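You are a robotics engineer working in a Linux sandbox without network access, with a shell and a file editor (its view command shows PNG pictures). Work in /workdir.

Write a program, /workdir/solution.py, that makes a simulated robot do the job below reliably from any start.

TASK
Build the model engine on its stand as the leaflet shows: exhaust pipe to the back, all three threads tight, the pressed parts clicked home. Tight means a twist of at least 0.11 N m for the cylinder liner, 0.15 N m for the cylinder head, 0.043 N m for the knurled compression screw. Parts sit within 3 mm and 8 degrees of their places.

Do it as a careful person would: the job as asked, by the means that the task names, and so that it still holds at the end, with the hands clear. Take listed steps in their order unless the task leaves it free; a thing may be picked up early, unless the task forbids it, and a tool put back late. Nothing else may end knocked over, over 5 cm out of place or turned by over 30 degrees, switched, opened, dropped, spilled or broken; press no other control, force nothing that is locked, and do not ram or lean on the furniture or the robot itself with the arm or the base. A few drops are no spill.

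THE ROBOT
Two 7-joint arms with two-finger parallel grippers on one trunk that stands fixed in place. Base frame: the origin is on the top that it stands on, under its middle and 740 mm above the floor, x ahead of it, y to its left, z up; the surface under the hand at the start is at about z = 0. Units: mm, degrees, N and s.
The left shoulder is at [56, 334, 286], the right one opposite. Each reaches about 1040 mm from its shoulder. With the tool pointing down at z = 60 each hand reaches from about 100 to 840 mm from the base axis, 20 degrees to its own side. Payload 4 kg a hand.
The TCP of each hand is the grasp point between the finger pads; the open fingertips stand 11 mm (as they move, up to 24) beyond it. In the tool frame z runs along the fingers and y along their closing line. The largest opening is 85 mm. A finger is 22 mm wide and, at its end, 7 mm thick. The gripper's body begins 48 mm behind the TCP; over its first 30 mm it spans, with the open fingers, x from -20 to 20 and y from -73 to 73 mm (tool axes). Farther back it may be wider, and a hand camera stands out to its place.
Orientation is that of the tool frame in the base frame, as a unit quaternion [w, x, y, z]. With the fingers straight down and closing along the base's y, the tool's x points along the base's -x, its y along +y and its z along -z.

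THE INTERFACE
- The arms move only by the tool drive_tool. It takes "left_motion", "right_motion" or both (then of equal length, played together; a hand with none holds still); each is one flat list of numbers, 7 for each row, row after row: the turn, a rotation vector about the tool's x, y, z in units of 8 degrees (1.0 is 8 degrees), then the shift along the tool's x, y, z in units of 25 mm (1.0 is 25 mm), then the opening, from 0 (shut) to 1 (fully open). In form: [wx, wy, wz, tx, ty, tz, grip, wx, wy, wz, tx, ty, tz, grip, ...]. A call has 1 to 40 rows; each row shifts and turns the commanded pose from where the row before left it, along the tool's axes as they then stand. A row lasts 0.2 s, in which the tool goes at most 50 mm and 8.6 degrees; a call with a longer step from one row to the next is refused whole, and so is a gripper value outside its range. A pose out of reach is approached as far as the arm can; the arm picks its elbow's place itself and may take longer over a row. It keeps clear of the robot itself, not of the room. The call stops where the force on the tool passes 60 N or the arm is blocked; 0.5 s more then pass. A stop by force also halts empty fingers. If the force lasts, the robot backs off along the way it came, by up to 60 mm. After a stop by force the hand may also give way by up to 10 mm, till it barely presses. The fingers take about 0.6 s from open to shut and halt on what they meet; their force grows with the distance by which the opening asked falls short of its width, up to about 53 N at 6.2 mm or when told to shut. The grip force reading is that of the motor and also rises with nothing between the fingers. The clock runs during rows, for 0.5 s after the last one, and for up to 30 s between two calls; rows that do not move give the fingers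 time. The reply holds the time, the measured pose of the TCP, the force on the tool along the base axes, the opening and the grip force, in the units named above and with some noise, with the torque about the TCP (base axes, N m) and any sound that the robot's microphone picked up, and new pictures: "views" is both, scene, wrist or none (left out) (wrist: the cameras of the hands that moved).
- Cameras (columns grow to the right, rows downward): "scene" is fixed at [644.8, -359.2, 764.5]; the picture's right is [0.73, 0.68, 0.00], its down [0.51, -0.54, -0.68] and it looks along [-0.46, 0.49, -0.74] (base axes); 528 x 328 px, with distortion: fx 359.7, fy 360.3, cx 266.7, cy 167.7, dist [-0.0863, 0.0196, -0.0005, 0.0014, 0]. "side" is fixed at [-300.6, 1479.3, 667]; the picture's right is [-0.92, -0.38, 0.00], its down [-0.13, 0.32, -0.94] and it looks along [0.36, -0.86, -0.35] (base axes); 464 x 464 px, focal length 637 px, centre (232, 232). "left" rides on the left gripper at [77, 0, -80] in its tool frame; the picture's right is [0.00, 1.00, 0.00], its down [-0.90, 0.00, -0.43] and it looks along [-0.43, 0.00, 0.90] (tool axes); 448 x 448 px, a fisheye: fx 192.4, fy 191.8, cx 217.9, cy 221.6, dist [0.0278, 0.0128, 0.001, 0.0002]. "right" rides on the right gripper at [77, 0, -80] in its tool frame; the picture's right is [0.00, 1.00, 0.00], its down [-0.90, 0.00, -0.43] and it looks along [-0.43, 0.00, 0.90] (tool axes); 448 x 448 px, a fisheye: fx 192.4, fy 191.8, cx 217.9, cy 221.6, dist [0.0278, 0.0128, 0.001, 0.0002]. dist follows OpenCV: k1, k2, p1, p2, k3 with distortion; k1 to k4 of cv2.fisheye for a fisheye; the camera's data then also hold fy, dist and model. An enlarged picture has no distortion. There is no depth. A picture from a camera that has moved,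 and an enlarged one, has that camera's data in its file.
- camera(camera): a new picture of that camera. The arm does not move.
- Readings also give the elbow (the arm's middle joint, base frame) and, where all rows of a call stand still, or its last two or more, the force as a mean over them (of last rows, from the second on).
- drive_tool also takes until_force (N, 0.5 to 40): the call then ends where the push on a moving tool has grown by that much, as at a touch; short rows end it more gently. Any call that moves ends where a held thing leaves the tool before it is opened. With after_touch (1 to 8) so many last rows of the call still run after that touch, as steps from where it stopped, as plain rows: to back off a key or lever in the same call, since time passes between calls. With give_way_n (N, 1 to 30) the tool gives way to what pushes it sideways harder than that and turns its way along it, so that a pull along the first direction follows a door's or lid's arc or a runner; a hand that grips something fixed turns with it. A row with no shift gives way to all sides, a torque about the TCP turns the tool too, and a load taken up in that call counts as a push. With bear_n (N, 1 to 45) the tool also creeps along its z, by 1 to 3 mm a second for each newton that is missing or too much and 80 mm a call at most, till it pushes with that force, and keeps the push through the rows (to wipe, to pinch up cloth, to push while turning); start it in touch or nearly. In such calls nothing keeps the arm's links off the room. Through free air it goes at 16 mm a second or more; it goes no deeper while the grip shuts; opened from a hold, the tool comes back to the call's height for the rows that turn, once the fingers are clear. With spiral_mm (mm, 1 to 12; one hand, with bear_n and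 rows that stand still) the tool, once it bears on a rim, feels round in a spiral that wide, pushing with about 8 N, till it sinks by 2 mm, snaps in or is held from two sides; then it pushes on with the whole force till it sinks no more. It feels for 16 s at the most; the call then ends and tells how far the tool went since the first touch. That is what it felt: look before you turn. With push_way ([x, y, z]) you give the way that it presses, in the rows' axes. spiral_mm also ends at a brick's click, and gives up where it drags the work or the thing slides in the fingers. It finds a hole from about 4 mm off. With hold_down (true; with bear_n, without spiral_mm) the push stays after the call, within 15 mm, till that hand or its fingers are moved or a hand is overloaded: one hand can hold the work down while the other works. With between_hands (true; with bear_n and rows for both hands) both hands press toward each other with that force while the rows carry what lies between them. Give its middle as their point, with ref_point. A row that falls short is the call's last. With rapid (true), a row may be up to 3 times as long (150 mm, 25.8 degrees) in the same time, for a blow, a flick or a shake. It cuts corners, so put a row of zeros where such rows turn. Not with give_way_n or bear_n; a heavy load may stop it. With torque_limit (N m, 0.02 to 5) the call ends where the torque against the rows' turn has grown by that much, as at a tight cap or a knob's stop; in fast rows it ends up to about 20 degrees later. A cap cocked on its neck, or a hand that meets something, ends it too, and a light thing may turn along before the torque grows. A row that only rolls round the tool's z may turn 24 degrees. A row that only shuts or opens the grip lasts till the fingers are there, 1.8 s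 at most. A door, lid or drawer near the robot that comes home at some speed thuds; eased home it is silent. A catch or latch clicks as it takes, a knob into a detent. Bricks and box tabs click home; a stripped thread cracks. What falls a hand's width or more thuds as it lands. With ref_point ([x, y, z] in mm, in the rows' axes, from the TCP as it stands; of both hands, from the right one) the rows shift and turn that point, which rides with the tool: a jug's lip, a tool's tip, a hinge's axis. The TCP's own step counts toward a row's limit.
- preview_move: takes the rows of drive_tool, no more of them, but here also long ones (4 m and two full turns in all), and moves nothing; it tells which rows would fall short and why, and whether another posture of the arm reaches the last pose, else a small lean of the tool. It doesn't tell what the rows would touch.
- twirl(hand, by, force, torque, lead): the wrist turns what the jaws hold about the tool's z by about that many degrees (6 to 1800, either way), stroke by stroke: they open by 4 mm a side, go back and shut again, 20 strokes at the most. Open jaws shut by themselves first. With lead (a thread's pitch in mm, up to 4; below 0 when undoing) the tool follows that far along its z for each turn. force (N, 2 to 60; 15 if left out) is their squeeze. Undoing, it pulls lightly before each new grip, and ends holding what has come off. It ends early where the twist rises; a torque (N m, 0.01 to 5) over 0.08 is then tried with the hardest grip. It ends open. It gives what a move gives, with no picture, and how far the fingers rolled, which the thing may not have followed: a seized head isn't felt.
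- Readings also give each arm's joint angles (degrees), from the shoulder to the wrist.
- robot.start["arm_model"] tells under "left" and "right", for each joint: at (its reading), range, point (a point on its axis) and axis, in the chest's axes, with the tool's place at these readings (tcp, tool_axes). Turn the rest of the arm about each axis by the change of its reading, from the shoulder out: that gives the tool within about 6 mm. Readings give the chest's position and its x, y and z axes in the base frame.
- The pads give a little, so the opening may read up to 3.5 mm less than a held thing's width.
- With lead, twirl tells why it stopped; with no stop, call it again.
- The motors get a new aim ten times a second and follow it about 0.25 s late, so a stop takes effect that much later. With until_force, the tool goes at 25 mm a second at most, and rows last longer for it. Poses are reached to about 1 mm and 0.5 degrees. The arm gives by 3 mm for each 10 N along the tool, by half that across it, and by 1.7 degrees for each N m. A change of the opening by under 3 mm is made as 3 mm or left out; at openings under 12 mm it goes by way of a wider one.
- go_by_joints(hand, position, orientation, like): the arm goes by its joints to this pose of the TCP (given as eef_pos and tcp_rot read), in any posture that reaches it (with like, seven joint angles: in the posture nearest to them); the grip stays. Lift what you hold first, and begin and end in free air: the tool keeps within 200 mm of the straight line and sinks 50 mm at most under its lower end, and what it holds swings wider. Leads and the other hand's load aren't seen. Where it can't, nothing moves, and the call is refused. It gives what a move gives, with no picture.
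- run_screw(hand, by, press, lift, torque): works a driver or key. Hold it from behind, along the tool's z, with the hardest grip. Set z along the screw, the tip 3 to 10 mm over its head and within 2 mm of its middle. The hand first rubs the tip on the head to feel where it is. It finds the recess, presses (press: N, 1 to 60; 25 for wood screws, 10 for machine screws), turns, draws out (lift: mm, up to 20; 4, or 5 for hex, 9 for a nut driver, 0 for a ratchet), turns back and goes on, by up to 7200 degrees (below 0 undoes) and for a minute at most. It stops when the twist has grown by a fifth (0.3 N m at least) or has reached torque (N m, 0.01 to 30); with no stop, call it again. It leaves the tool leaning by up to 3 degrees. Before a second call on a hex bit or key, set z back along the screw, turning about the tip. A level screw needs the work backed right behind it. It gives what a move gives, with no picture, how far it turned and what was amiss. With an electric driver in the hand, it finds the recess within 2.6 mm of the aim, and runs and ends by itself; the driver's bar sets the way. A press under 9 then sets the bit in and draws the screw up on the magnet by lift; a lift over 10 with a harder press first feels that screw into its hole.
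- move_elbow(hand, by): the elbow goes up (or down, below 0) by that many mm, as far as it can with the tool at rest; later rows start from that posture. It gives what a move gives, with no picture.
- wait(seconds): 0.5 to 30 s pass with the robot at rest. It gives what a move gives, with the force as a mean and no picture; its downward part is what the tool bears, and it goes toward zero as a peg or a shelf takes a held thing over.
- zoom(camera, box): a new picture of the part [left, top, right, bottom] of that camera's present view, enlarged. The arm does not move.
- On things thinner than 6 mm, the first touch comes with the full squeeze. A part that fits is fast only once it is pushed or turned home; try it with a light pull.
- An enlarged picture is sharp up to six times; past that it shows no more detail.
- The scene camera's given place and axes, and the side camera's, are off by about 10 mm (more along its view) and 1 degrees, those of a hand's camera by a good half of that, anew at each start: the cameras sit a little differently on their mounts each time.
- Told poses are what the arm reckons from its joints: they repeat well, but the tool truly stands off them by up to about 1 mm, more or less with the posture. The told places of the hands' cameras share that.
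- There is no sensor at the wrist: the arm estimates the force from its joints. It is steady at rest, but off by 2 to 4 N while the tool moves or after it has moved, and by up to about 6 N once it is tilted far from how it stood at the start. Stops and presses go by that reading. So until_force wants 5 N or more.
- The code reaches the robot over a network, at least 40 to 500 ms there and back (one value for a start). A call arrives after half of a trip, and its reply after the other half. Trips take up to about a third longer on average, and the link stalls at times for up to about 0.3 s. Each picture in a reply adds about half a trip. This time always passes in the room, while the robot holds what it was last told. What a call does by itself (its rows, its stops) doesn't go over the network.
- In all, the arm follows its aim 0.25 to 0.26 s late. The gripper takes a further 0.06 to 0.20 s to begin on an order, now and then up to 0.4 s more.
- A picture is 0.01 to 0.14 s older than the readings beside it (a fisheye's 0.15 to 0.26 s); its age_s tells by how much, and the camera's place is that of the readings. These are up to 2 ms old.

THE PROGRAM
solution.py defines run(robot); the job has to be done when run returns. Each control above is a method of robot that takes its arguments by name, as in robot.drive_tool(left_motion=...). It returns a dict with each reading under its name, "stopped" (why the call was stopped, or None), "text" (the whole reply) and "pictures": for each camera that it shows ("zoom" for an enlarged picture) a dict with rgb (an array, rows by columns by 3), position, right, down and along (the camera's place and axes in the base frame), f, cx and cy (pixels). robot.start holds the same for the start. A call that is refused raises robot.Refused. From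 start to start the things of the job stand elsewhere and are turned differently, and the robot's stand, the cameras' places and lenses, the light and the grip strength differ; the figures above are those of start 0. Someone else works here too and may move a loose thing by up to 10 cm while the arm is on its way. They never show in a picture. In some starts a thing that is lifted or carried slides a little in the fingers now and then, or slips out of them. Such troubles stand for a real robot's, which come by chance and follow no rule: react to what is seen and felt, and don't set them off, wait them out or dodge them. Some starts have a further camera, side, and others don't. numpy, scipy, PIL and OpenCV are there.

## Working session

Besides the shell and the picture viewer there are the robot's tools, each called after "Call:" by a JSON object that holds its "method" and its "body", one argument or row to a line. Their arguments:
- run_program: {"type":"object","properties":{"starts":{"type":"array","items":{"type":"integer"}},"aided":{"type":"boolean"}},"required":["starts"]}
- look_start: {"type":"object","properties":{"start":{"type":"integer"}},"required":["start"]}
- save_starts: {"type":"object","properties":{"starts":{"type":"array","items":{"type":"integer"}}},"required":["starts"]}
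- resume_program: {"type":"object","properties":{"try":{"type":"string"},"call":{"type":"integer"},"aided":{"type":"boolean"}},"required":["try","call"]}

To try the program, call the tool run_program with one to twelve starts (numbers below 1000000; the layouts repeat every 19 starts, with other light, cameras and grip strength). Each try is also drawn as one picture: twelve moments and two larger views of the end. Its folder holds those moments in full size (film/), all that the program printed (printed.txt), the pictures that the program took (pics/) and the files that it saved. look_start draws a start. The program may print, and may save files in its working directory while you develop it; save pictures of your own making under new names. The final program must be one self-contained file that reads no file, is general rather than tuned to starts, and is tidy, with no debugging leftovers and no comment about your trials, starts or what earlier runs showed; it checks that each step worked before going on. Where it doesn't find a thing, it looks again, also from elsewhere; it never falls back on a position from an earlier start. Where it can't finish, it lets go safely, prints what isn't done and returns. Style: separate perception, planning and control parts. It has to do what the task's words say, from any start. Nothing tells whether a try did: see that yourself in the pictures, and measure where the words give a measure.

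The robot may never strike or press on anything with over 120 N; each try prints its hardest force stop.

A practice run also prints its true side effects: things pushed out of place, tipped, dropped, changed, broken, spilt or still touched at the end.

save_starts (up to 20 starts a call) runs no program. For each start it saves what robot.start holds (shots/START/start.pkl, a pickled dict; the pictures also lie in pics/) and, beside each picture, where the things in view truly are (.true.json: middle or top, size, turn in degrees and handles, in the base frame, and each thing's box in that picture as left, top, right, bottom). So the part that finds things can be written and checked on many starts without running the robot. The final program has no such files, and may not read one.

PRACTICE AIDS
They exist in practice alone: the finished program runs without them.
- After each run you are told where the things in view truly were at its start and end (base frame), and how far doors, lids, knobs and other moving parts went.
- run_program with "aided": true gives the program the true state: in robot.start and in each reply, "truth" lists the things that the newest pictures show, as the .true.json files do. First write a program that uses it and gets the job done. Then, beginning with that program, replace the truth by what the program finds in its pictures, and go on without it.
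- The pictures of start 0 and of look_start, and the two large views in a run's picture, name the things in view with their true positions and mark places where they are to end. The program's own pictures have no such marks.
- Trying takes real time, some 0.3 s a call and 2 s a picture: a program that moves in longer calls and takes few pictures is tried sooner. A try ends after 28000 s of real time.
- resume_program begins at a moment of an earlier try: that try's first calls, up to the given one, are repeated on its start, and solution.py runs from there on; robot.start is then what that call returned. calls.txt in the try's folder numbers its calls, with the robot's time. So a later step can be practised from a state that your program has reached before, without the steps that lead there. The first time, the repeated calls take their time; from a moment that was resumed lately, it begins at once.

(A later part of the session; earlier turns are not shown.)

```bash
cd /workdir/dev; ls; cat build.sh; wc -l *.py; cat a_geom.py kin.py space.py
```

```text
a_geom.py
base0.py
build.sh
devlib.py
fits.pkl
grip.py
hand.py
handler.py
hist.py
job.py
kin.py
lint.py
loadlog.py
lookout.py
m_parts.py
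m_stand.py
m_stand2.py
mont.py
mounts_cam.pkl
mounts_tool.pkl
off.py
parts.py
plan.py
plan2.py
rec.py
scene.py
shape.py
shapes0.py
shapes1.py
shapes1a.py
simple.py
space.py
sub.py
survey.py
t0.py
t1.py
t2.py
t3.py
t_cal.py
t_collect.py
t_fit.py
t_over.py
t_show.py
t_sur.py
view.py
work.py
cd /workdir/dev; cat a_geom.py kin.py space.py view.py shape.py parts.py survey.py scene.py plan.py plan2.py grip.py hand.py lookout.py handler.py job.py rec.py $@ > ../solution.py; python3 lint.py
    67 a_geom.py
    51 base0.py
    28 devlib.py
   250 grip.py
   194 hand.py
   212 handler.py
    11 hist.py
   120 job.py
    84 kin.py
    18 lint.py
    16 loadlog.py
   236 lookout.py
    56 m_parts.py
    30 m_stand.py
    45 m_stand2.py
    14 mont.py
    34 off.py
   172 parts.py
   135 plan.py
    43 plan2.py
    63 rec.py
    84 scene.py
   250 shape.py
    12 shapes0.py
     0 shapes1.py
     0 shapes1a.py
    53 simple.py
    86 space.py
     4 sub.py
   263 survey.py
    19 t0.py
    24 t1.py
    15 t2.py
     6 t3.py
     9 t_cal.py
    51 t_collect.py
    18 t_fit.py
    12 t_over.py
    14 t_show.py
    21 t_sur.py
   153 view.py
   210 work.py
  3183 total
import copy

import cv2
import numpy as np
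from scipy.optimize import least_squares, linear_sum_assignment
from scipy.spatial.transform import Rotation

# ----------------------------------------------------------------------------
# Geometry (mm, degrees)
# ----------------------------------------------------------------------------

X, Y, Z = np.eye(3)
DOWN = np.diag([-1.0, 1.0, -1.0])


def unit(v):
    v = np.asarray(v, float)
    return v / np.maximum(np.linalg.norm(v, axis=-1, keepdims=True), 1e-12)


def turn(axis, degrees):
    return Rotation.from_rotvec(unit(axis) * np.radians(degrees)).as_matrix()


def from_rotvec(v):
    return Rotation.from_rotvec(v).as_matrix()


def to_rotvec(R):
    return Rotation.from_matrix(R).as_rotvec()


def from_quat(q):
    return Rotation.from_quat([q[1], q[2], q[3], q[0]]).as_matrix()


def to_quat(R):
    x, y, z, w = Rotation.from_matrix(R).as_quat()
    return [float(w), float(x), float(y), float(z)]


def angle_between(a, b):
    return float(np.degrees(np.arccos(np.clip(unit(a) @ unit(b), -1, 1))))


def wrap(degrees, period=360.0):
    return (degrees + period / 2) % period - period / 2


def heading(v):
    return float(np.degrees(np.arctan2(v[1], v[0])))


def frame_about(axis):
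    """A rotation whose z is the given axis."""
    z = unit(axis)
    x = unit(np.cross(Y if abs(z[1]) < 0.9 else X, z))
    return np.column_stack([x, np.cross(z, x), z])


def slanted(bearing, tilt):
    return turn(Z, bearing) @ turn(Y, tilt) @ Z


def tool_frame(yaw, pitch=0.0):
    """Fingers down; a positive pitch swings them toward the camera's side."""
    return turn(Z, yaw) @ turn(Y, pitch) @ DOWN


# ----------------------------------------------------------------------------
# The robot's build, and solids to keep clear of
# ----------------------------------------------------------------------------

class Chain:
    """Forward and inverse kinematics of one arm, for many postures at once."""

    def __init__(self, start, hand):
        model = start["arm_model"][hand]
        axes = np.array(start["chest axes"], float).T
        origin = np.array(start["chest position"], float)
        self.at = np.array(model["at"], float)
        self.low, self.high = np.array(model["range"], float).T
        self.points = np.array(model["point"], float) @ axes.T + origin
        self.axes = unit(np.array(model["axis"], float) @ axes.T)
        self.tcp = axes @ np.array(model["tcp"], float) + origin
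        self.rot = axes @ np.array(model["tool_axes"], float).T
        self.base = self.points[0]
        self.spin = np.sign(self.axes[0][2])
        tip = self.forward(np.array([[0.0, 30, 0, 90, 0, 60, 0]]))[0][0] - self.base
        self.zero_heading = heading(tip)

    def roll(self, q):
        """How far the last joint is turned the way that a screw tightens."""
        return q[..., 6] * np.sign(self.axes[6] @ self.rot[:, 2])

    def forward(self, q):
        n = len(q)
        R = np.tile(np.eye(3), (n, 1, 1))
        t = np.zeros((n, 3))
        points, axes = np.empty((n, 7, 3)), np.empty((n, 7, 3))
        for i in range(7):
            points[:, i] = R @ self.points[i] + t
            axes[:, i] = R @ self.axes[i]
            R = R @ from_rotvec(np.radians(q[:, i:i + 1] - self.at[i]) * self.axes[i])
            t = points[:, i] - R @ self.points[i]
        return R @ self.tcp + t, R @ self.rot, points, axes

    def refine(self, p, R, q, rounds=8):
        """Newton steps on all joints but the third, which sets the elbow's swing."""
        q = q.copy()
        free = [0, 1, 3, 4, 5, 6]
        for _ in range(rounds):
            tcp, rot, points, axes = self.forward(q)
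            error = np.hstack([(p - tcp) / 300, to_rotvec(R @ rot.transpose(0, 2, 1))])
            J = np.concatenate([np.cross(axes, tcp[:, None] - points) / 300, axes], axis=2)[:, free]
            normal = J @ J.transpose(0, 2, 1) + 1e-3 * np.eye(6)
            step = np.linalg.solve(normal, J @ error[:, :, None])[:, :, 0]
            step *= np.minimum(1, 0.6 / (np.abs(step).max(axis=1, keepdims=True) + 1e-9))
            q[:, free] += np.degrees(step)
        return q, np.linalg.norm(error, axis=1) < 0.01

    def inverse(self, p, R, swing=0.0):
        """Elbow-up postures for tool poses, and whether each was found."""
        n = len(p)
        wrist = p - R[:, :, 2] * np.linalg.norm(self.points[5] - self.tcp)
        reach = wrist - [self.base[0], self.base[1], self.points[1][2]]
        upper = np.linalg.norm(self.points[3] - self.points[1])
        fore = np.linalg.norm(self.points[5] - self.points[3])
        d = np.clip(np.linalg.norm(reach, axis=1), 1.0, upper + fore - 5)
        inner = np.arccos(np.clip((upper ** 2 + fore ** 2 - d ** 2) / (2 * upper * fore), -1, 1))
        lift = np.arccos(np.clip((upper ** 2 + d ** 2 - fore ** 2) / (2 * upper * d), -1, 1))
        q = np.zeros((n, 7))
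        q[:, 0] = wrap(self.spin * (np.degrees(np.arctan2(reach[:, 1], reach[:, 0])) - self.zero_heading))
        q[:, 1] = np.degrees(np.arctan2(np.hypot(reach[:, 0], reach[:, 1]), reach[:, 2]) - lift)
        q[:, 2] = swing
        q[:, 3] = 180 - np.degrees(inner)
        q[:, 5] = 1.0
        _, _, _, axes = self.forward(q)
        _, rot, points, _ = self.forward(q * [1, 1, 1, 1, 0, 0, 0])
        along = rot[:, :, 2]
        q[:, 5] = np.degrees(np.arccos(np.clip(np.sum(along * R[:, :, 2], axis=1), -1, 1)))
        hinge = unit(np.cross(along, R[:, :, 2]))
        q[:, 4] = signed_angle(axes[:, 5], hinge, axes[:, 4])
        _, rot, _, axes = self.forward(q)
        q[:, 6] = signed_angle(rot[:, :, 0], R[:, :, 0], axes[:, 6])
        q, found = self.refine(p, R, q)
        return wrap(q), found


def signed_angle(a, b, about):
    return np.degrees(np.arctan2(np.sum(np.cross(a, b) * about, axis=-1), np.sum(a * b, axis=-1)))


CAMERA_AT = np.array([77.0, 0.0, -80.0])
CAMERA_AXES = np.array([[0, -0.9026, -0.4305], [1, 0, 0], [0, -0.4305, 0.9026]])
FULL_OPENING = 85.0


def fingertip(width):
    """How far the fingertips stand beyond the TCP at this opening."""
    return min(24.0, 11.0 + np.sqrt(57.2 ** 2 - (width / 2 - 4.9) ** 2) - 43.1)


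def hand_spheres(width):
    """Rows of x, y, z, radius in the tool frame that cover the hand and its camera."""
    tip, half = fingertip(width), width / 2
    rows = []
    for side in (-1, 1):
        for z in np.arange(tip - 0.5, tip - 38, -6.0):
            for x in (-10.5, -5, 0, 5, 10.5):
                rows += [(x, side * (half + y), z, 0.5) for y in (0.5, 7.0 + max(0, tip - z - 20) / 3)]
        elbow = 62 + width * 0.02
        for x in (-6, 6):
            rows += [(x, side * (half + 9), tip - 43, 9), (x, side * (half + 21), tip - 43, 9)]
            for t in (0.0, 0.33, 0.66, 1.0):
                rows.append((x * 1.7, side * (half + 8 + t * (5 - half)), (tip - 47) * (1 - t) - 72 * t, 10))
                rows.append((x, side * ((half + 22) * (1 - t) + (elbow - 7) * t), (tip - 45) * (1 - t) - 84 * t, 10))
    rows += [(x, y, -58, 10) for x in (-10, 10) for y in (-22, 0, 22)]
    rows += [(0, 0, -100, 39), (0, 0, -125, 46), (0, 0, -155, 47)]
    rows += [(x, y, z, 15) for x, z in ((55, -104), (78, -92), (85, -103)) for y in (-6, 6)]
    rows += [(58, y, z, 20) for y in (-28, 0, 28) for z in (-138, -158)]
    rows += [(x, y, z, 10) for x in (-40, -56) for y in (-14, 14) for z in (-84, -104)]
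    return np.array(rows, float)


def arm_spheres(points):
    """Spheres along the upper arm, forearm and wrist, from joint points (..., 7, 3)."""
    t = np.linspace(0, 1, 7)[:, None]
    links = [points[..., None, a, :] * (1 - t) + points[..., None, b, :] * t for a, b in ((1, 3), (3, 5), (5, 6))]
    return np.concatenate(links, axis=-2)


ARM_RADIUS = 52.0


class Box:
    def __init__(self, centre, size, rot=None):
        self.centre, self.half = np.array(centre, float), np.array(size, float) / 2
        self.rot = np.eye(3) if rot is None else rot

    def distance(self, points):
        d = np.abs((points - self.centre) @ self.rot) - self.half
        return np.linalg.norm(np.maximum(d, 0), axis=-1) + np.minimum(d.max(axis=-1), 0)

    def corners(self, margin=0.0):
        signs = np.array([[x, y, z] for x in (-1, 1) for y in (-1, 1) for z in (-1, 1)])
        return self.centre + (signs * (self.half + margin)) @ self.rot.T


class Cylinder:
    def __init__(self, start, end, radius):
        start, end = np.array(start, float), np.array(end, float)
        self.centre, self.axis = (start + end) / 2, unit(end - start)
        self.half, self.radius = np.linalg.norm(end - start) / 2, radius

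    def distance(self, points):
        v = points - self.centre
        along = v @ self.axis
        a = np.abs(along) - self.half
        r = np.sqrt(np.maximum(np.sum(v * v, axis=-1) - along ** 2, 0)) - self.radius
        return np.hypot(np.maximum(a, 0), np.maximum(r, 0)) + np.minimum(np.maximum(a, r), 0)

    def corners(self, margin=0.0):
        angle = np.radians(np.arange(0, 360, 30))
        around = np.column_stack([np.cos(angle), np.sin(angle), 0 * angle]) @ frame_about(self.axis).T
        ends = [self.centre + side * (self.half + margin) * self.axis for side in (-1, 1)]
        return np.vstack([end + (self.radius + margin) * around for end in ends])


def distance_to(solids, points):
    """The distance of each point from the nearest solid, as far as that is under 100 mm."""
    nearest = np.full(points.shape[:-1], 100.0)
    low, high = points.reshape(-1, 3).min(axis=0), points.reshape(-1, 3).max(axis=0)
    for solid in solids:
        if solid.distance((low + high) / 2) < np.linalg.norm(high - low) / 2 + 100:
            nearest = np.minimum(nearest, solid.distance(points))
    return nearest
```

```bash
cd /workdir/dev; cat plan.py plan2.py
```

```text
# ----------------------------------------------------------------------------
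# Planning: postures, ways and places to look from
# ----------------------------------------------------------------------------

TALLEST_PART = 72.0


class NoWay(Exception):
    """A step that cannot be done as things stand."""


class Lost(Exception):
    """A part is not where it was expected, or no longer in the hand."""


class Planner:
    """Finds postures and ways for one arm that keep clear of the scene and of the other arm at rest."""

    def __init__(self, name, chain, scene):
        self.name, self.chain, self.scene = name, chain, scene
        self.other, self.other_solids = None, []

    def postures(self, p, R):
        """For each tool pose the best posture, and its cost (inf where there is none)."""
        best, best_cost = np.zeros((len(p), 7)), np.full(len(p), np.inf)
        for swing in (0.0, 30.0, -30.0):
            todo = np.flatnonzero(best_cost > 0.6)
            if not len(todo):
                break
            q, found = self.chain.inverse(p[todo], R[todo], swing)
            room = np.minimum(q - self.chain.low, self.chain.high - q)
            cost = abs(swing) / 100 + np.sum(np.maximum(0, 1 - room / 20) ** 2, axis=1)
            cost += np.maximum(0, 1 - np.abs(q[:, 5]) / 30) ** 2 + np.maximum(0, 1 - q[:, 3] / 35) ** 2
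            cost[~found | (room.min(axis=1) < 4)] = np.inf
            better = cost < best_cost[todo]
            best[todo[better]], best_cost[todo[better]] = q[better], cost[better]
        return best, best_cost

    def solids(self, without=()):
        return self.scene.solids(without) + self.other_solids

    def hand_room(self, p, R, spheres, without=()):
        """The least distance of the hand's spheres from the scene, for each tool pose."""
        points = np.einsum("nij,mj->nmi", R, spheres[:, :3]) + p[:, None]
        return (distance_to(self.solids(without), points) - spheres[:, 3]).min(axis=1)

    def link_rooms(self, q):
        """The least distance of the links from the scene, and that of the forearm from its own column."""
        links = arm_spheres(self.chain.forward(q)[2])[:, 2:]
        column = Cylinder(self.chain.base * [1, 1, 0], self.chain.points[1] + 50 * Z, 60)
        return [distance_to(self.solids((self.name,)), links).min(axis=1) - ARM_RADIUS,
                column.distance(links[:, 9:]).min(axis=1) - ARM_RADIUS]

    def arm_room(self, q):
        return np.minimum(*self.link_rooms(q))

    def rooms(self, q, spheres):
        """The room of the hand, of the links, and over any part that was moved unseen, for each posture."""
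        tcp, rot, _, _ = self.chain.forward(q)
        lowest = tcp[:, 2] + (rot[:, 2] @ spheres[:, :3].T - spheres[:, 3]).min(axis=1)
        return np.array([self.hand_room(tcp, rot, spheres), *self.link_rooms(q), lowest - TALLEST_PART])

    def room(self, q, spheres):
        return self.rooms(q, spheres).min(axis=0)

    def is_free(self, a, b, spheres, margin):
        """Whether the straight way between two postures keeps its distance, or gains it where an end lacks it."""
        q = a + np.linspace(0, 1, 3 + int(np.abs(b - a).max() / 3))[:, None] * (b - a)
        rooms = self.rooms(q, spheres)
        tcp = self.chain.forward(q)[0]
        moved = np.radians(np.abs(b - a).max()) * 120 * np.linspace(0, 1, len(q))
        from_start = np.maximum(np.linalg.norm(tcp - tcp[0], axis=1), moved)
        from_end = np.maximum(np.linalg.norm(tcp - tcp[-1], axis=1), moved[::-1])
        need = np.minimum(rooms[:, :1] + from_start / 10, rooms[:, -1:] + from_end / 10) - 3
        return bool((rooms >= np.minimum(margin, need)).all())

    def straightened(self, a, b, height):
        """Five postures from a to b with the tool on a straight line, at least so high; None for those out of reach."""
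        t = np.linspace(0, 1, 5)[:, None]
        tcp, rot, _, _ = self.chain.forward(a + t * (b - a))
        line = np.maximum(tcp[0] + t * (tcp[-1] - tcp[0]), [-np.inf, -np.inf, height])
        q, found = self.chain.refine(line, rot, a + t * (b - a), 12)
        found &= ((q > self.chain.low + 2) & (q < self.chain.high - 2)).all(axis=1)
        return [posture if good else None for posture, good in zip(q, found)]

    def effort(self, legs):
        """Short, low ways with few stops take the least."""
        t = np.linspace(0, 1, 7)[:, None]
        tcp = self.chain.forward(np.vstack([u + t * (v - u) for u, v in legs]))[0]
        return np.linalg.norm(np.diff(tcp, axis=0), axis=1).sum() + tcp[:, 2].max() + 35 * len(legs)

    def route(self, a, b, spheres):
        """Postures to pass through on the way from a to b."""
        if np.abs(b - a).max() < 0.5:
            return []
        options = [[]]
        for height in (0, 160, 210, 280, 360):
            up, first, middle, last, down = self.straightened(a, b, height)
            options += [[up], [middle], [down], [up, down], [up, middle, down], [up, first, middle, last, down]]
            options += [[up, np.array([via[0], 10, 0, 85, 0, 80, via[6]]), down] for via in (a, (a + b) / 2, b)]
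        ways = sorted(([(u, v) for u, v in zip([a] + stops, stops + [b]) if np.abs(u - v).max() > 0.01]
                       for stops in options if all(q is not None for q in stops)), key=self.effort)
        for margin in (20, 8):
            for legs in ways:
                if all(self.is_free(u, v, spheres, margin) for u, v in legs):
                    return [q for u, v in legs for q in self.subdivide(u, v)]
        stops = self.explore(a, b, spheres)
        return [q for u, v in zip(stops, stops[1:]) for q in self.subdivide(u, v)]

    def explore(self, a, b, spheres):
        """Grows a tree of free ways from either end until the two can be joined."""
        random = np.random.default_rng(0)
        trees = [[[a]], [[b]]]
        for attempt in range(400):
            own, other = trees[attempt % 2], trees[1 - attempt % 2]
            aim = (a + b) / 2 + random.normal(0, 1, 7) * [30, 25, 25, 25, 60, 40, 60] - [0, 20, 0, 10, 0, 0, 0]
            way = min(own, key=lambda way: np.linalg.norm(way[-1] - aim))
            q = np.clip(way[-1] + (aim - way[-1]) * random.uniform(0.15, 0.8), self.chain.low + 5, self.chain.high - 5)
            if self.is_free(way[-1], q, spheres, 8):
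                own.append(way + [q])
                rest = min(other, key=lambda way: np.linalg.norm(way[-1] - q))
                if self.is_free(q, rest[-1], spheres, 8):
                    return (own[-1] + rest[::-1])[::1 - 2 * (attempt % 2)]
        raise NoWay("no free way for the arm")

    def subdivide(self, a, b):
        """Splits a leg until each piece keeps the tool near its straight line."""
        t = np.linspace(0, 1, 9)[:, None]
        tcp = self.chain.forward(a + t * (b - a))[0]
        stray = np.linalg.norm(tcp - (tcp[0] + t * (tcp[-1] - tcp[0])), axis=1).max()
        if stray < 70 and tcp[:, 2].min() > min(tcp[0, 2], tcp[-1, 2]) - 25:
            return [b]
        return self.subdivide(a, (a + b) / 2) + self.subdivide((a + b) / 2, b)


def choose_view(hand, target, radius, distance, toward, screens=()):
    """A posture that puts the hand's camera near the given direction from a target, looking at it past the fingers."""
    planner, side = hand.planner, frame_about(toward)
    leans = [np.zeros(3)] + [side @ [np.cos(a), np.sin(a), 0] * 0.24 for a in np.radians([0, 90, 180, 270])]
    best_ray = turn(X, max(0.0, np.degrees(radius / distance) - 8)) @ Z
    poses, costs = [], []
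    for lean in leans:
        for reach in (distance, distance + 55):
            place = target + unit(unit(toward) + lean) * reach
            sight = target + np.linspace(0.2, 1, 25)[:, None] * (place - target)
            for yaw in range(0, 360, 30) if distance_to(screens, sight).min() > 8 else ():
                for pitch in (-20, -5, 10, 25):
                    R = tool_frame(yaw, pitch)
                    ray = unit((target - place) @ R @ CAMERA_AXES)
                    if angle_between(ray, Z) < 46 - np.degrees(radius / distance) and ray[1] < best_ray[1] + 0.06:
                        poses.append((place - R @ CAMERA_AT, R))
                        costs.append(np.linalg.norm(lean) * 3 + (reach - distance) / 90 + angle_between(ray, best_ray) / 90)
    if not poses:
        return None
    p, R = np.array([pose[0] for pose in poses]), np.array([pose[1] for pose in poses])
    q, cost = planner.postures(p, R)
    cost += np.array(costs) + np.abs(q - hand.q).max(axis=1) / 200
    order = [i for i in np.argsort(cost) if np.isfinite(cost[i])]
    for first in range(0, len(order), 12):
        batch = order[first:first + 12]
        free = planner.room(q[batch], hand.spheres()) > 15
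        if free.any():
            return q[batch[int(np.argmax(free))]]
    return None


def calibration_postures(hand, stand):
    """Postures that show the stand in different parts of the picture, with the hand turned differently."""
    side, postures = np.sign(hand.chain.base[1]), []
    for yaw, pitch, place in ((180, 10, (-60, -20, 250)), (90 * side, 10, (0, 0, 200)), (20 * side, 25, (75, -20, 260)),
                              (20 * side, 25, (-75, -20, 260)), (30 * side, -20, (0, 0, 230)),
                              (-70 * side, 5, (0, -40, 210))):
        R = np.array([tool_frame(yaw + extra, pitch) for extra in (0, 25, -25, 50, -50)])
        q, cost = hand.planner.postures(stand.at([0, 0, 45]) - R @ (CAMERA_AT + CAMERA_AXES @ place), R)
        postures += list(q[np.isfinite(cost) & (hand.planner.room(q, hand.spheres()) > 20)][:1])
    return postures
```

```bash
cd /workdir/dev; cat grip.py hand.py
```

```text
# ----------------------------------------------------------------------------
# Planning: grips and places to set a part down
# ----------------------------------------------------------------------------

HOVER, SIGHT = 80.0, 70.0
PAD_HALF_WIDTH, PAD_LENGTH = 11.0, 34.0


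class Grip:
    """A tool pose that takes a part. The lean is the angle between the tool and the part's axis."""

    def __init__(self, part, pose, p, R, lean, cost):
        self.part, self.pose, self.p, self.R, self.lean, self.cost = part, pose, p, R, lean, cost
        self.held = pose.seen_from(p, R)
        self.hand = self.opening = self.posture = None


def tool_for(held, goal):
    """The tool pose that brings a part, held so, to the goal."""
    R = goal.rot @ held.rot.T
    return goal.centre - R @ held.centre, R


def load_spheres(held):
    """Spheres that cover a part in the hand."""
    angle = np.radians(np.arange(0, 360, 30))
    around = np.column_stack([np.cos(angle), np.sin(angle), 0 * angle]) @ held.rot.T
    points = [held.at(height) + (radius - 1) * around for radius, low, high in held.shape.drums if high - low > 2
              for height in np.linspace(low + 1, high - 1, 2 + int((high - low) / 14))]
    rows = [np.column_stack([np.vstack(points), np.ones(12 * len(points))])]
    if held.shape.rod:
        start, end, radius, height = held.shape.rod
        rows += [[*(held.at(height) + x * held.rot[:, 0]), radius] for x in np.linspace(start, end, 6)]
    return np.vstack(rows)


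def azimuths(part, pose):
    """Frames about the part's axis, one for each closing line that is worth a try."""
    if part.shape.rod:
        return [pose.rot @ turn(Z, angle) for angle in (0, 180, 15, -15, 165, -165)]
    base = turn(Z, heading(pose.axis)) @ turn(Y, pose.tilt)
    frames = [base @ turn(Z, angle) for angle in range(0, 360, 15)]
    return [frame for frame in frames if abs(frame[2, 1]) < 0.45]


def straight_grips(part, pose):
    """Grips along the part's axis, from its top."""
    grips = []
    for extra in (0, 3, 6):
        if part.hold + extra <= part.band[1] - 4 and pose.tilt < 58:
            p = pose.at(part.hold + extra + fingertip(part.width))
            grips += [Grip(part, pose, p, frame @ DOWN, 0.0, extra / 6 + abs(frame[2, 1]))
                      for frame in azimuths(part, pose)]
    return grips


def pad_places(part, lean):
    """Places of the part's middle between the pads, as tool x and z, and how surely each holds it."""
    x, z = square_grid(30, 1.0).T
    z = z + fingertip(part.width) - 10
    along = np.array([np.sin(np.radians(lean)), -np.cos(np.radians(lean))])
    heights = np.arange(part.band[0] + 0.25, part.band[1], 0.5) - part.shape.length / 2
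    lengths = []
    for off in (-1.8, 1.8):
        u = x[:, None] + heights * along[0] - off * along[1]
        v = fingertip(part.width) - (z[:, None] + heights * along[1] + off * along[0])
        lengths.append(0.5 * np.sum((np.abs(u) < PAD_HALF_WIDTH) & (v > 0) & (v < PAD_LENGTH), axis=1))
    sureness = np.minimum(np.minimum(*lengths), 16.0) - 0.03 * np.hypot(x, z - fingertip(part.width) + 6)
    lowest = (fingertip(part.width) - z) * along[1] - x * along[0] - PAD_HALF_WIDTH * abs(along[0]) + part.shape.length / 2
    for radius, _, high in part.shape.drums:
        if radius > part.width / 2 + 1:
            sureness[lowest - PAD_LENGTH * max(0, along[1]) < high + 3] = 0
    return np.column_stack([x, 0 * x, z])[sureness > 3], sureness[sureness > 3]


def tip_heights(part, places, R, middle_height):
    """How high the fingertips' lowest corner is when the part's middle is at that height."""
    corners = np.array([[x, y * (part.width / 2 + 10), fingertip(part.width)] for x in (-11, 11) for y in (-1, 1)])
    return middle_height + (corners @ R[2]).min() - places @ R[2]


def turning_grips(part, pose, lying):
    """Grips with which the part can be set down standing, or else lying, on a flat top."""
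    grips = []
    rest_height = part.shape.radius if lying else part.shape.length / 2
    for lean in range(-150, 151, 5):
        pitch = rest_pitch(lean, lying)
        frames = [frame @ turn(Y, lean) @ DOWN for frame in azimuths(part, pose)]
        frames = [R for R in frames if R[2, 2] < -0.48 and R[2, 0] > -0.75]
        if not frames or not -48 <= pitch <= 61:
            continue
        places, sureness = pad_places(part, lean)
        spare = tip_heights(part, places, tool_frame(0, pitch), rest_height)
        for R in frames:
            room = np.minimum(spare, tip_heights(part, places, R, pose.centre[2] - pose.bottom()))
            for least in (2.0, 4.0, 8.0):
                if (room >= least).any():
                    best = np.argmax(np.where(room >= least, sureness, -1))
                    cost = 6 / sureness[best] + 1 / least + 2 * abs(R[2, 1]) + (pitch / 90) ** 2 + (1 + R[2, 2]) * 0.8
                    grips.append(Grip(part, pose, pose.centre - R @ places[best], R, lean, cost))
    return grips


def rest_pitch(lean, lying):
    return lean - np.copysign(90, lean) if lying else lean


def reachable(hand, p, R, spheres, without, least, hover=HOVER):
    """For tool poses that are come to from above: the postures over them, and their costs (inf if barred)."""
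    planner, rises = hand.planner, (0.0, 12.0, 30.0, 55.0, hover)
    room = np.min([planner.hand_room(p + rise * Z, R, spheres, without) for rise in rises], axis=0)
    cost, above = np.full(len(p), np.inf), np.zeros((len(p), 7))
    free = np.flatnonzero(room >= least)
    if len(free):
        q, strain = planner.postures(p[free], R[free])
        above[free], found = hand.chain.refine(p[free] + rises[-1] * Z, R[free], q)
        inside = ((above[free] > hand.chain.low + 4) & (above[free] < hand.chain.high - 4)).all(axis=1)
        clear = np.minimum(planner.arm_room(q), planner.arm_room(above[free])) > 12
        wide = np.min([planner.hand_room(p[free] + rise * Z, R[free], spheres[spheres[:, 2] < -20], without)
                       for rise in (rises[0], rises[-1])], axis=0)
        cost[free] = np.where(found & inside & clear & (wide > 4), strain + 0.8 / room[free].clip(0.5) + 5 / wide.clip(1), np.inf)
    return above, cost


def feasible(grips, hand, limit=160):
    """Those of the grips that the hand can take, the best first."""
    found = []
    grips = sorted(grips, key=lambda grip: grip.cost)
    for first in range(0, len(grips), limit):
        batch = grips[first:first + limit]
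        part, own = batch[0].part, batch[0].pose.solids()
        p, R = np.array([grip.p for grip in batch]), np.array([grip.R for grip in batch])
        shut = hand_spheres(part.width + 2)
        barred = (distance_to(own, np.einsum("nij,mj->nmi", R, shut[:, :3]) + p[:, None]) - shut[:, 3]).min(axis=1) < 0
        for play, penalty in ((14, 0.0), (7, 0.4)):
            todo = np.flatnonzero(~barred)
            if not len(todo):
                break
            spheres = np.vstack([hand_spheres(part.width), hand_spheres(part.width + play)])
            above, cost = reachable(hand, p[todo], R[todo], spheres, (part,), 1.2)
            for i, posture, extra in zip(todo, above, cost):
                if np.isfinite(extra):
                    grip = copy.copy(batch[i])
                    grip.hand, grip.opening, grip.posture = hand, part.width + play, posture
                    grip.cost += extra + penalty
                    found.append(grip)
                    barred[i] = True
        if len(found) >= 12:
            break
    return sorted(found, key=lambda grip: grip.cost)


def goal_costs(hand, part, held, goals, hover=HOVER):
    """For poses that a held part might be brought to: the postures over them and their costs."""
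    tools = [tool_for(held, goal) for goal in goals]
    p, R = np.array([tool[0] for tool in tools]), np.array([tool[1] for tool in tools])
    spheres = np.vstack([hand_spheres(part.width), hand_spheres(part.width + 9)])
    above, cost = reachable(hand, p, R, spheres, (part,), 0.8, hover)
    return above, cost + (above[:, 6] / 200) ** 2 + np.abs(above - hand.q).sum(axis=1) / 400


def best_goal(hand, part, held, goals, hover=HOVER, extra=0.0):
    above, cost = goal_costs(hand, part, held, goals, hover)
    best = int(np.argmin(cost + extra))
    return goals[best], above[best], (cost + extra)[best]


def best_approach(hands, p, R, opening, without, roll=None):
    """Of several tool poses for an empty hand the best: the hand, the pose and the posture over it."""
    p = np.broadcast_to(p, (len(R), 3))
    for hand in hands:
        above, cost = reachable(hand, p, R, hand_spheres(opening), without, 0.8, 60.0)
        cost += np.abs(above - hand.q).max(axis=1) / 300 if roll is None else np.abs(hand.chain.roll(above) - roll) / 100
        best = cost.argmin()
        if np.isfinite(cost[best]):
            return hand, p[best], R[best], above[best]
    raise NoWay("neither hand can get at the engine")


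def onward_costs(hands, part, goals):
    """How well a part that was laid down in each of these poses could then be stood up."""
    grips = sorted(turning_grips(part, goals[0], False), key=lambda grip: grip.cost)
    samples = [next((grip for grip in grips if grip.lean * side > 0), None) for side in (-1, 1)]
    return np.min([goal_costs(hand, part, grip.held, goals)[1] for hand in hands for grip in samples if grip], axis=0)


def rest_poses(held, spot, lying):
    """The poses, one for each heading of the hand, in which a held part rests on a spot."""
    lean = np.degrees(np.arctan2(held.axis[0], -held.axis[2]))
    height = held.shape.radius if lying else held.shape.length / 2
    return [Pose(held.shape, spot + height * Z, tool_frame(yaw, rest_pitch(lean, lying)) @ held.rot)
            for yaw in range(0, 360, 20)]


def plan_rest(hand, part, held, near, lying):
    """Where to set a held part down: its pose, the posture over that and the cost; None if there is no place."""
    for rank, spot in enumerate(hand.planner.scene.free_spots(part, near)[:6]):
        goals = rest_poses(held, spot, lying)
        onward = onward_costs((hand, hand.planner.other), part, goals) if lying else 0.0
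        goal, posture, cost = best_goal(hand, part, held, goals, extra=onward)
        if np.isfinite(cost):
            return goal, posture, cost + 0.3 * rank
    return None


def plan_any_rest(hand, near):
    """A place to put the held part as it hangs in the hand."""
    load = hand.load()
    for spot in hand.planner.scene.free_spots(hand.part, near):
        goal = Pose(load.shape, spot + (load.centre[2] - load.bottom()) * Z, load.rot)
        p, R = tool_for(hand.held, goal)
        posture, cost = hand.planner.postures((p + HOVER * Z)[None], R[None])
        if np.isfinite(cost[0]):
            return goal, posture[0], cost[0]
    raise NoWay("there is no place to put the %s" % hand.part.name)


def plan_fitting(hands, step, pose, stand):
    """A grip with which the part can go straight to its place, or None. The first hand is preferred.
    The screw cannot be stood up on its tip, so it may be taken at a slant."""
    part, options = step.part, []
    grips = straight_grips(part, pose)
    if part is SCREW and not grips:
        grips = [grip for grip in turning_grips(part, pose, False) if abs(grip.lean) <= 60]
    for rank, hand in enumerate(hands):
        for grip in feasible(grips, hand)[:6]:
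            cost = best_goal(hand, part, grip.held, step.goals(stand), step.entry + SIGHT)[2]
            if np.isfinite(cost):
                options.append((grip.cost + cost + 0.8 * rank, grip))
    return min(options, key=lambda option: option[0])[1] if options else None


def plan_turning(hands, part, pose):
    """A grip with which to stand the part up in the open, or else to lay it down, and which of the two it is."""
    for lying in (False, True):
        grips = turning_grips(part, pose, lying) + ([] if lying else straight_grips(part, pose))
        options = []
        for rank, hand in enumerate(hands):
            best_by_lean = {}
            for grip in feasible(grips, hand):
                best_by_lean.setdefault(grip.lean, grip)
            for grip in list(best_by_lean.values())[:4]:
                rest = plan_rest(hand, part, grip.held, pose.centre, lying)
                if rest:
                    options.append((grip.cost + rest[2] + 0.6 * rank, grip))
        if options:
            return min(options, key=lambda option: option[0])[1], lying
    raise NoWay("there is no way to take hold of the %s" % part.name)


# ----------------------------------------------------------------------------
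# Control: one arm
# ----------------------------------------------------------------------------

PARKED = np.array([0.0, -28.0, 0.0, 62.0, 0.0, 95.0, 0.0])


class Hand:
    """Moves one arm and keeps its latest readings and what it holds."""

    def __init__(self, robot, name, scene):
        self.robot, self.name, self.scene = robot, name, scene
        self.chain = Chain(robot.start, name)
        self.planner = Planner(name, self.chain, scene)
        self.lens = robot.start["pictures"][name]
        self.mount = np.zeros(3), np.eye(3)
        self.offset = np.zeros(3)
        self.part = self.held = None
        self.read(robot.start)
        self.opening = min(self.width, FULL_OPENING)

    def read(self, reply):
        self.p = np.array(reply[self.name + "_eef_pos"], float) + self.offset
        self.R = from_quat(reply[self.name + "_tcp_rot"])
        self.q = np.array(reply[self.name + "_joint angles"], float)
        self.width = float(reply[self.name + "_width"])
        self.stopped = reply["stopped"] or ""
        self.scene.listen(reply)
        if self.part and "held thing left" in self.stopped:
            self.lose()

    def lose(self):
        part, pose = self.part, self.load()
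        self.part = self.held = None
        self.scene.note_fall(part, pose)
        raise Lost("the %s slipped out of the fingers" % part.name)

    @property
    def roll(self):
        return float(self.chain.roll(self.q))

    def load(self):
        """The pose of the held part."""
        return self.held.carried(self.p, self.R)

    def spheres(self):
        return np.vstack([hand_spheres(self.width)] + ([load_spheres(self.held)] if self.held else []))

    def holds(self, part):
        return max(part.width - 4.5, self.opening + 0.8) < self.width < part.width + 2.5

    def fingers(self):
        tip = fingertip(self.width)
        return [Box(self.p + self.R @ [0, side * (self.width / 2 + 7), tip - 25], [22, 13, 50], self.R) for side in (-1, 1)]

    def in_sight(self):
        """What stands in the way of the hand's own camera."""
        return self.fingers() + (self.load().solids() if self.held else [])

    def solids(self):
        joints = self.chain.forward(self.q[None])[2][0]
        links = [Cylinder(joints[a] - 40 * unit(joints[b] - joints[a]), joints[b] + 40 * unit(joints[b] - joints[a]),
                          ARM_RADIUS) for a, b in ((1, 3), (3, 5), (5, 6))]
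        return links + [Box(self.p + self.R @ [15, 0, -70], [180, 150, 200], self.R)]

    def row(self, shift=(0, 0, 0), spin=(0, 0, 0)):
        return [*(np.array(spin) / 8), *(np.array(shift) / 25), self.opening / FULL_OPENING]

    def drive(self, rows, **options):
        for first in range(0, len(rows), 40):
            motion = [float(v) for row in rows[first:first + 40] for v in row]
            self.read(self.robot.drive_tool(**{self.name + "_motion": motion}, **options))
            if self.stopped:
                break

    def follow(self, p, R, **options):
        """Leads the tool along a row of poses that begins where it is."""
        self.drive([self.row(R[i].T @ (p[i + 1] - p[i]), np.degrees(to_rotvec(R[i].T @ R[i + 1])))
                    for i in range(len(p) - 1)], **options)

    def line(self, p, R=None, step=25.0, **options):
        spin = np.zeros(3) if R is None else to_rotvec(self.R.T @ R)
        count = int(max(np.linalg.norm(p - self.p) / step, np.degrees(np.linalg.norm(spin)) / 8)) + 1
        t = np.linspace(0, 1, count + 1)[:, None]
        self.follow(self.p + t * (p - self.p), self.R @ from_rotvec(t * spin), **options)

    def swing(self, centre, degrees, rate=6.0, lead=0.0, **options):
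        """Turns the tool clockwise about the upright through a point, sinking by the lead for each turn.
        Returns how far it went."""
        angles = np.linspace(0, degrees, int(abs(degrees) / rate) + 2)[:, None]
        turns, before = from_rotvec(-np.radians(angles) * Z), self.R
        self.follow(centre + turns @ (self.p - centre) - angles / 360 * lead * Z, turns @ self.R, **options)
        return wrap(-heading((self.R @ before.T)[:, 0]) - degrees / 2) + degrees / 2

    def settle(self, p, R, within=0.5):
        """Corrects what the arm falls short of a pose."""
        for _ in range(4):
            spin = np.degrees(to_rotvec(self.R.T @ R))
            if np.linalg.norm(self.p - p) < within and np.linalg.norm(spin) < 0.6:
                break
            self.drive([self.row(0.7 * self.R.T @ (p - self.p), 0.7 * spin)])

    def descend(self, p, R, within=0.5):
        """Goes down to a pose in free air, and tells whether it met nothing on the way."""
        self.line(p + 2 * Z, R, step=5, until_force=11)
        if np.linalg.norm(self.p - p) > 6:
            return False
        self.settle(p, R, within)
        return True

    def bear(self, force, **options):
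        """Pushes straight down."""
        self.drive([self.row()] * 4, bear_n=force, push_way=(self.R.T @ -Z).tolist(), **options)

    def rise(self, by):
        self.line(self.p + by * Z, step=12)

    def back_off(self):
        """Draws the hand up if it is close to something."""
        if not self.parked and self.planner.room(self.q[None], self.spheres())[0] < 10:
            self.rise(HOVER)

    def set_opening(self, width):
        self.opening = float(np.clip(width, 0, FULL_OPENING))
        self.drive([self.row()])

    def twirl(self, degrees, torque):
        """Turns a threaded part stroke by stroke. Returns how far the fingers rolled and whether the twist was reached."""
        reply = self.robot.twirl(hand=self.name, by=degrees, force=20, torque=torque, lead=float(np.sign(degrees)))
        self.read(reply)
        self.opening = min(self.width, FULL_OPENING)
        return abs(float(reply["fingers rolled"])), "torque asked" in self.stopped

    def travel(self, goal):
        """Goes to a posture by a free way, with the other arm out of the way."""
        self.planner.other.park()
        self.go(self.planner.route(self.q, goal, self.spheres()))

    def try_travel(self, goal):
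        """Tells whether there is a way to a posture, and takes it if so."""
        try:
            stops = self.planner.route(self.q, goal, self.spheres())
        except NoWay:
            return False
        self.planner.other.park()
        self.go(stops)
        return True

    def go(self, stops):
        for q in stops:
            p, R, _, _ = self.chain.forward(q[None])
            try:
                self.read(self.robot.go_by_joints(hand=self.name, position=p[0].tolist(), orientation=to_quat(R[0]),
                                                  like=q.tolist()))
            except self.robot.Refused:
                t = np.linspace(0, 1, 2 + int(np.abs(q - self.q).sum() / 3))[:, None]
                self.follow(*self.chain.forward(self.q + t * (q - self.q))[:2])
            if self.stopped:
                raise NoWay("the %s arm was stopped: %s" % (self.name, self.stopped))

    @property
    def parked(self):
        return np.abs(self.q - PARKED)[:6].max() < 12

    def park(self):
        if not self.parked:
            self.go(self.planner.route(self.q, np.append(PARKED[:6], self.q[6]), self.spheres()))
            self.planner.other.planner.other_solids = self.solids()

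    def camera(self):
        """The place and axes of the hand's camera."""
        axes = self.R @ CAMERA_AXES
        return self.p + self.R @ CAMERA_AT + axes @ self.mount[0], axes @ self.mount[1]

    def zoom(self, target, radius):
        """An enlarged picture of the ball of this radius about a point. From then on the tool's place is
        reckoned from that picture's camera, so that it agrees with what the picture shows."""
        place, axes = self.camera()
        frame = frame_about(target - place)
        ring = np.radians(np.arange(0, 360, 30))
        rays = (target - place + radius * (np.outer(np.cos(ring), frame[:, 0]) + np.outer(np.sin(ring), frame[:, 1]))) @ axes
        pixels = fisheye_pixels(self.lens, rays)
        middle = (pixels.min(axis=0) + pixels.max(axis=0)) / 2
        half = max(12.0, np.ptp(pixels, axis=0).max() / 2)
        size = np.array(self.lens["rgb"].shape[1::-1])
        box = np.concatenate([np.clip(middle - half, 0, size - 16), np.clip(middle + half, 16, size)])
        reply = self.robot.zoom(camera=self.name, box=[int(round(v)) for v in box])
        self.scene.listen(reply)
        picture = reply["pictures"]["zoom"]
        change = picture["position"] - self.R @ CAMERA_AT - self.p
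        self.p, self.offset = self.p + change, self.offset + change
        return View(picture, self)
```

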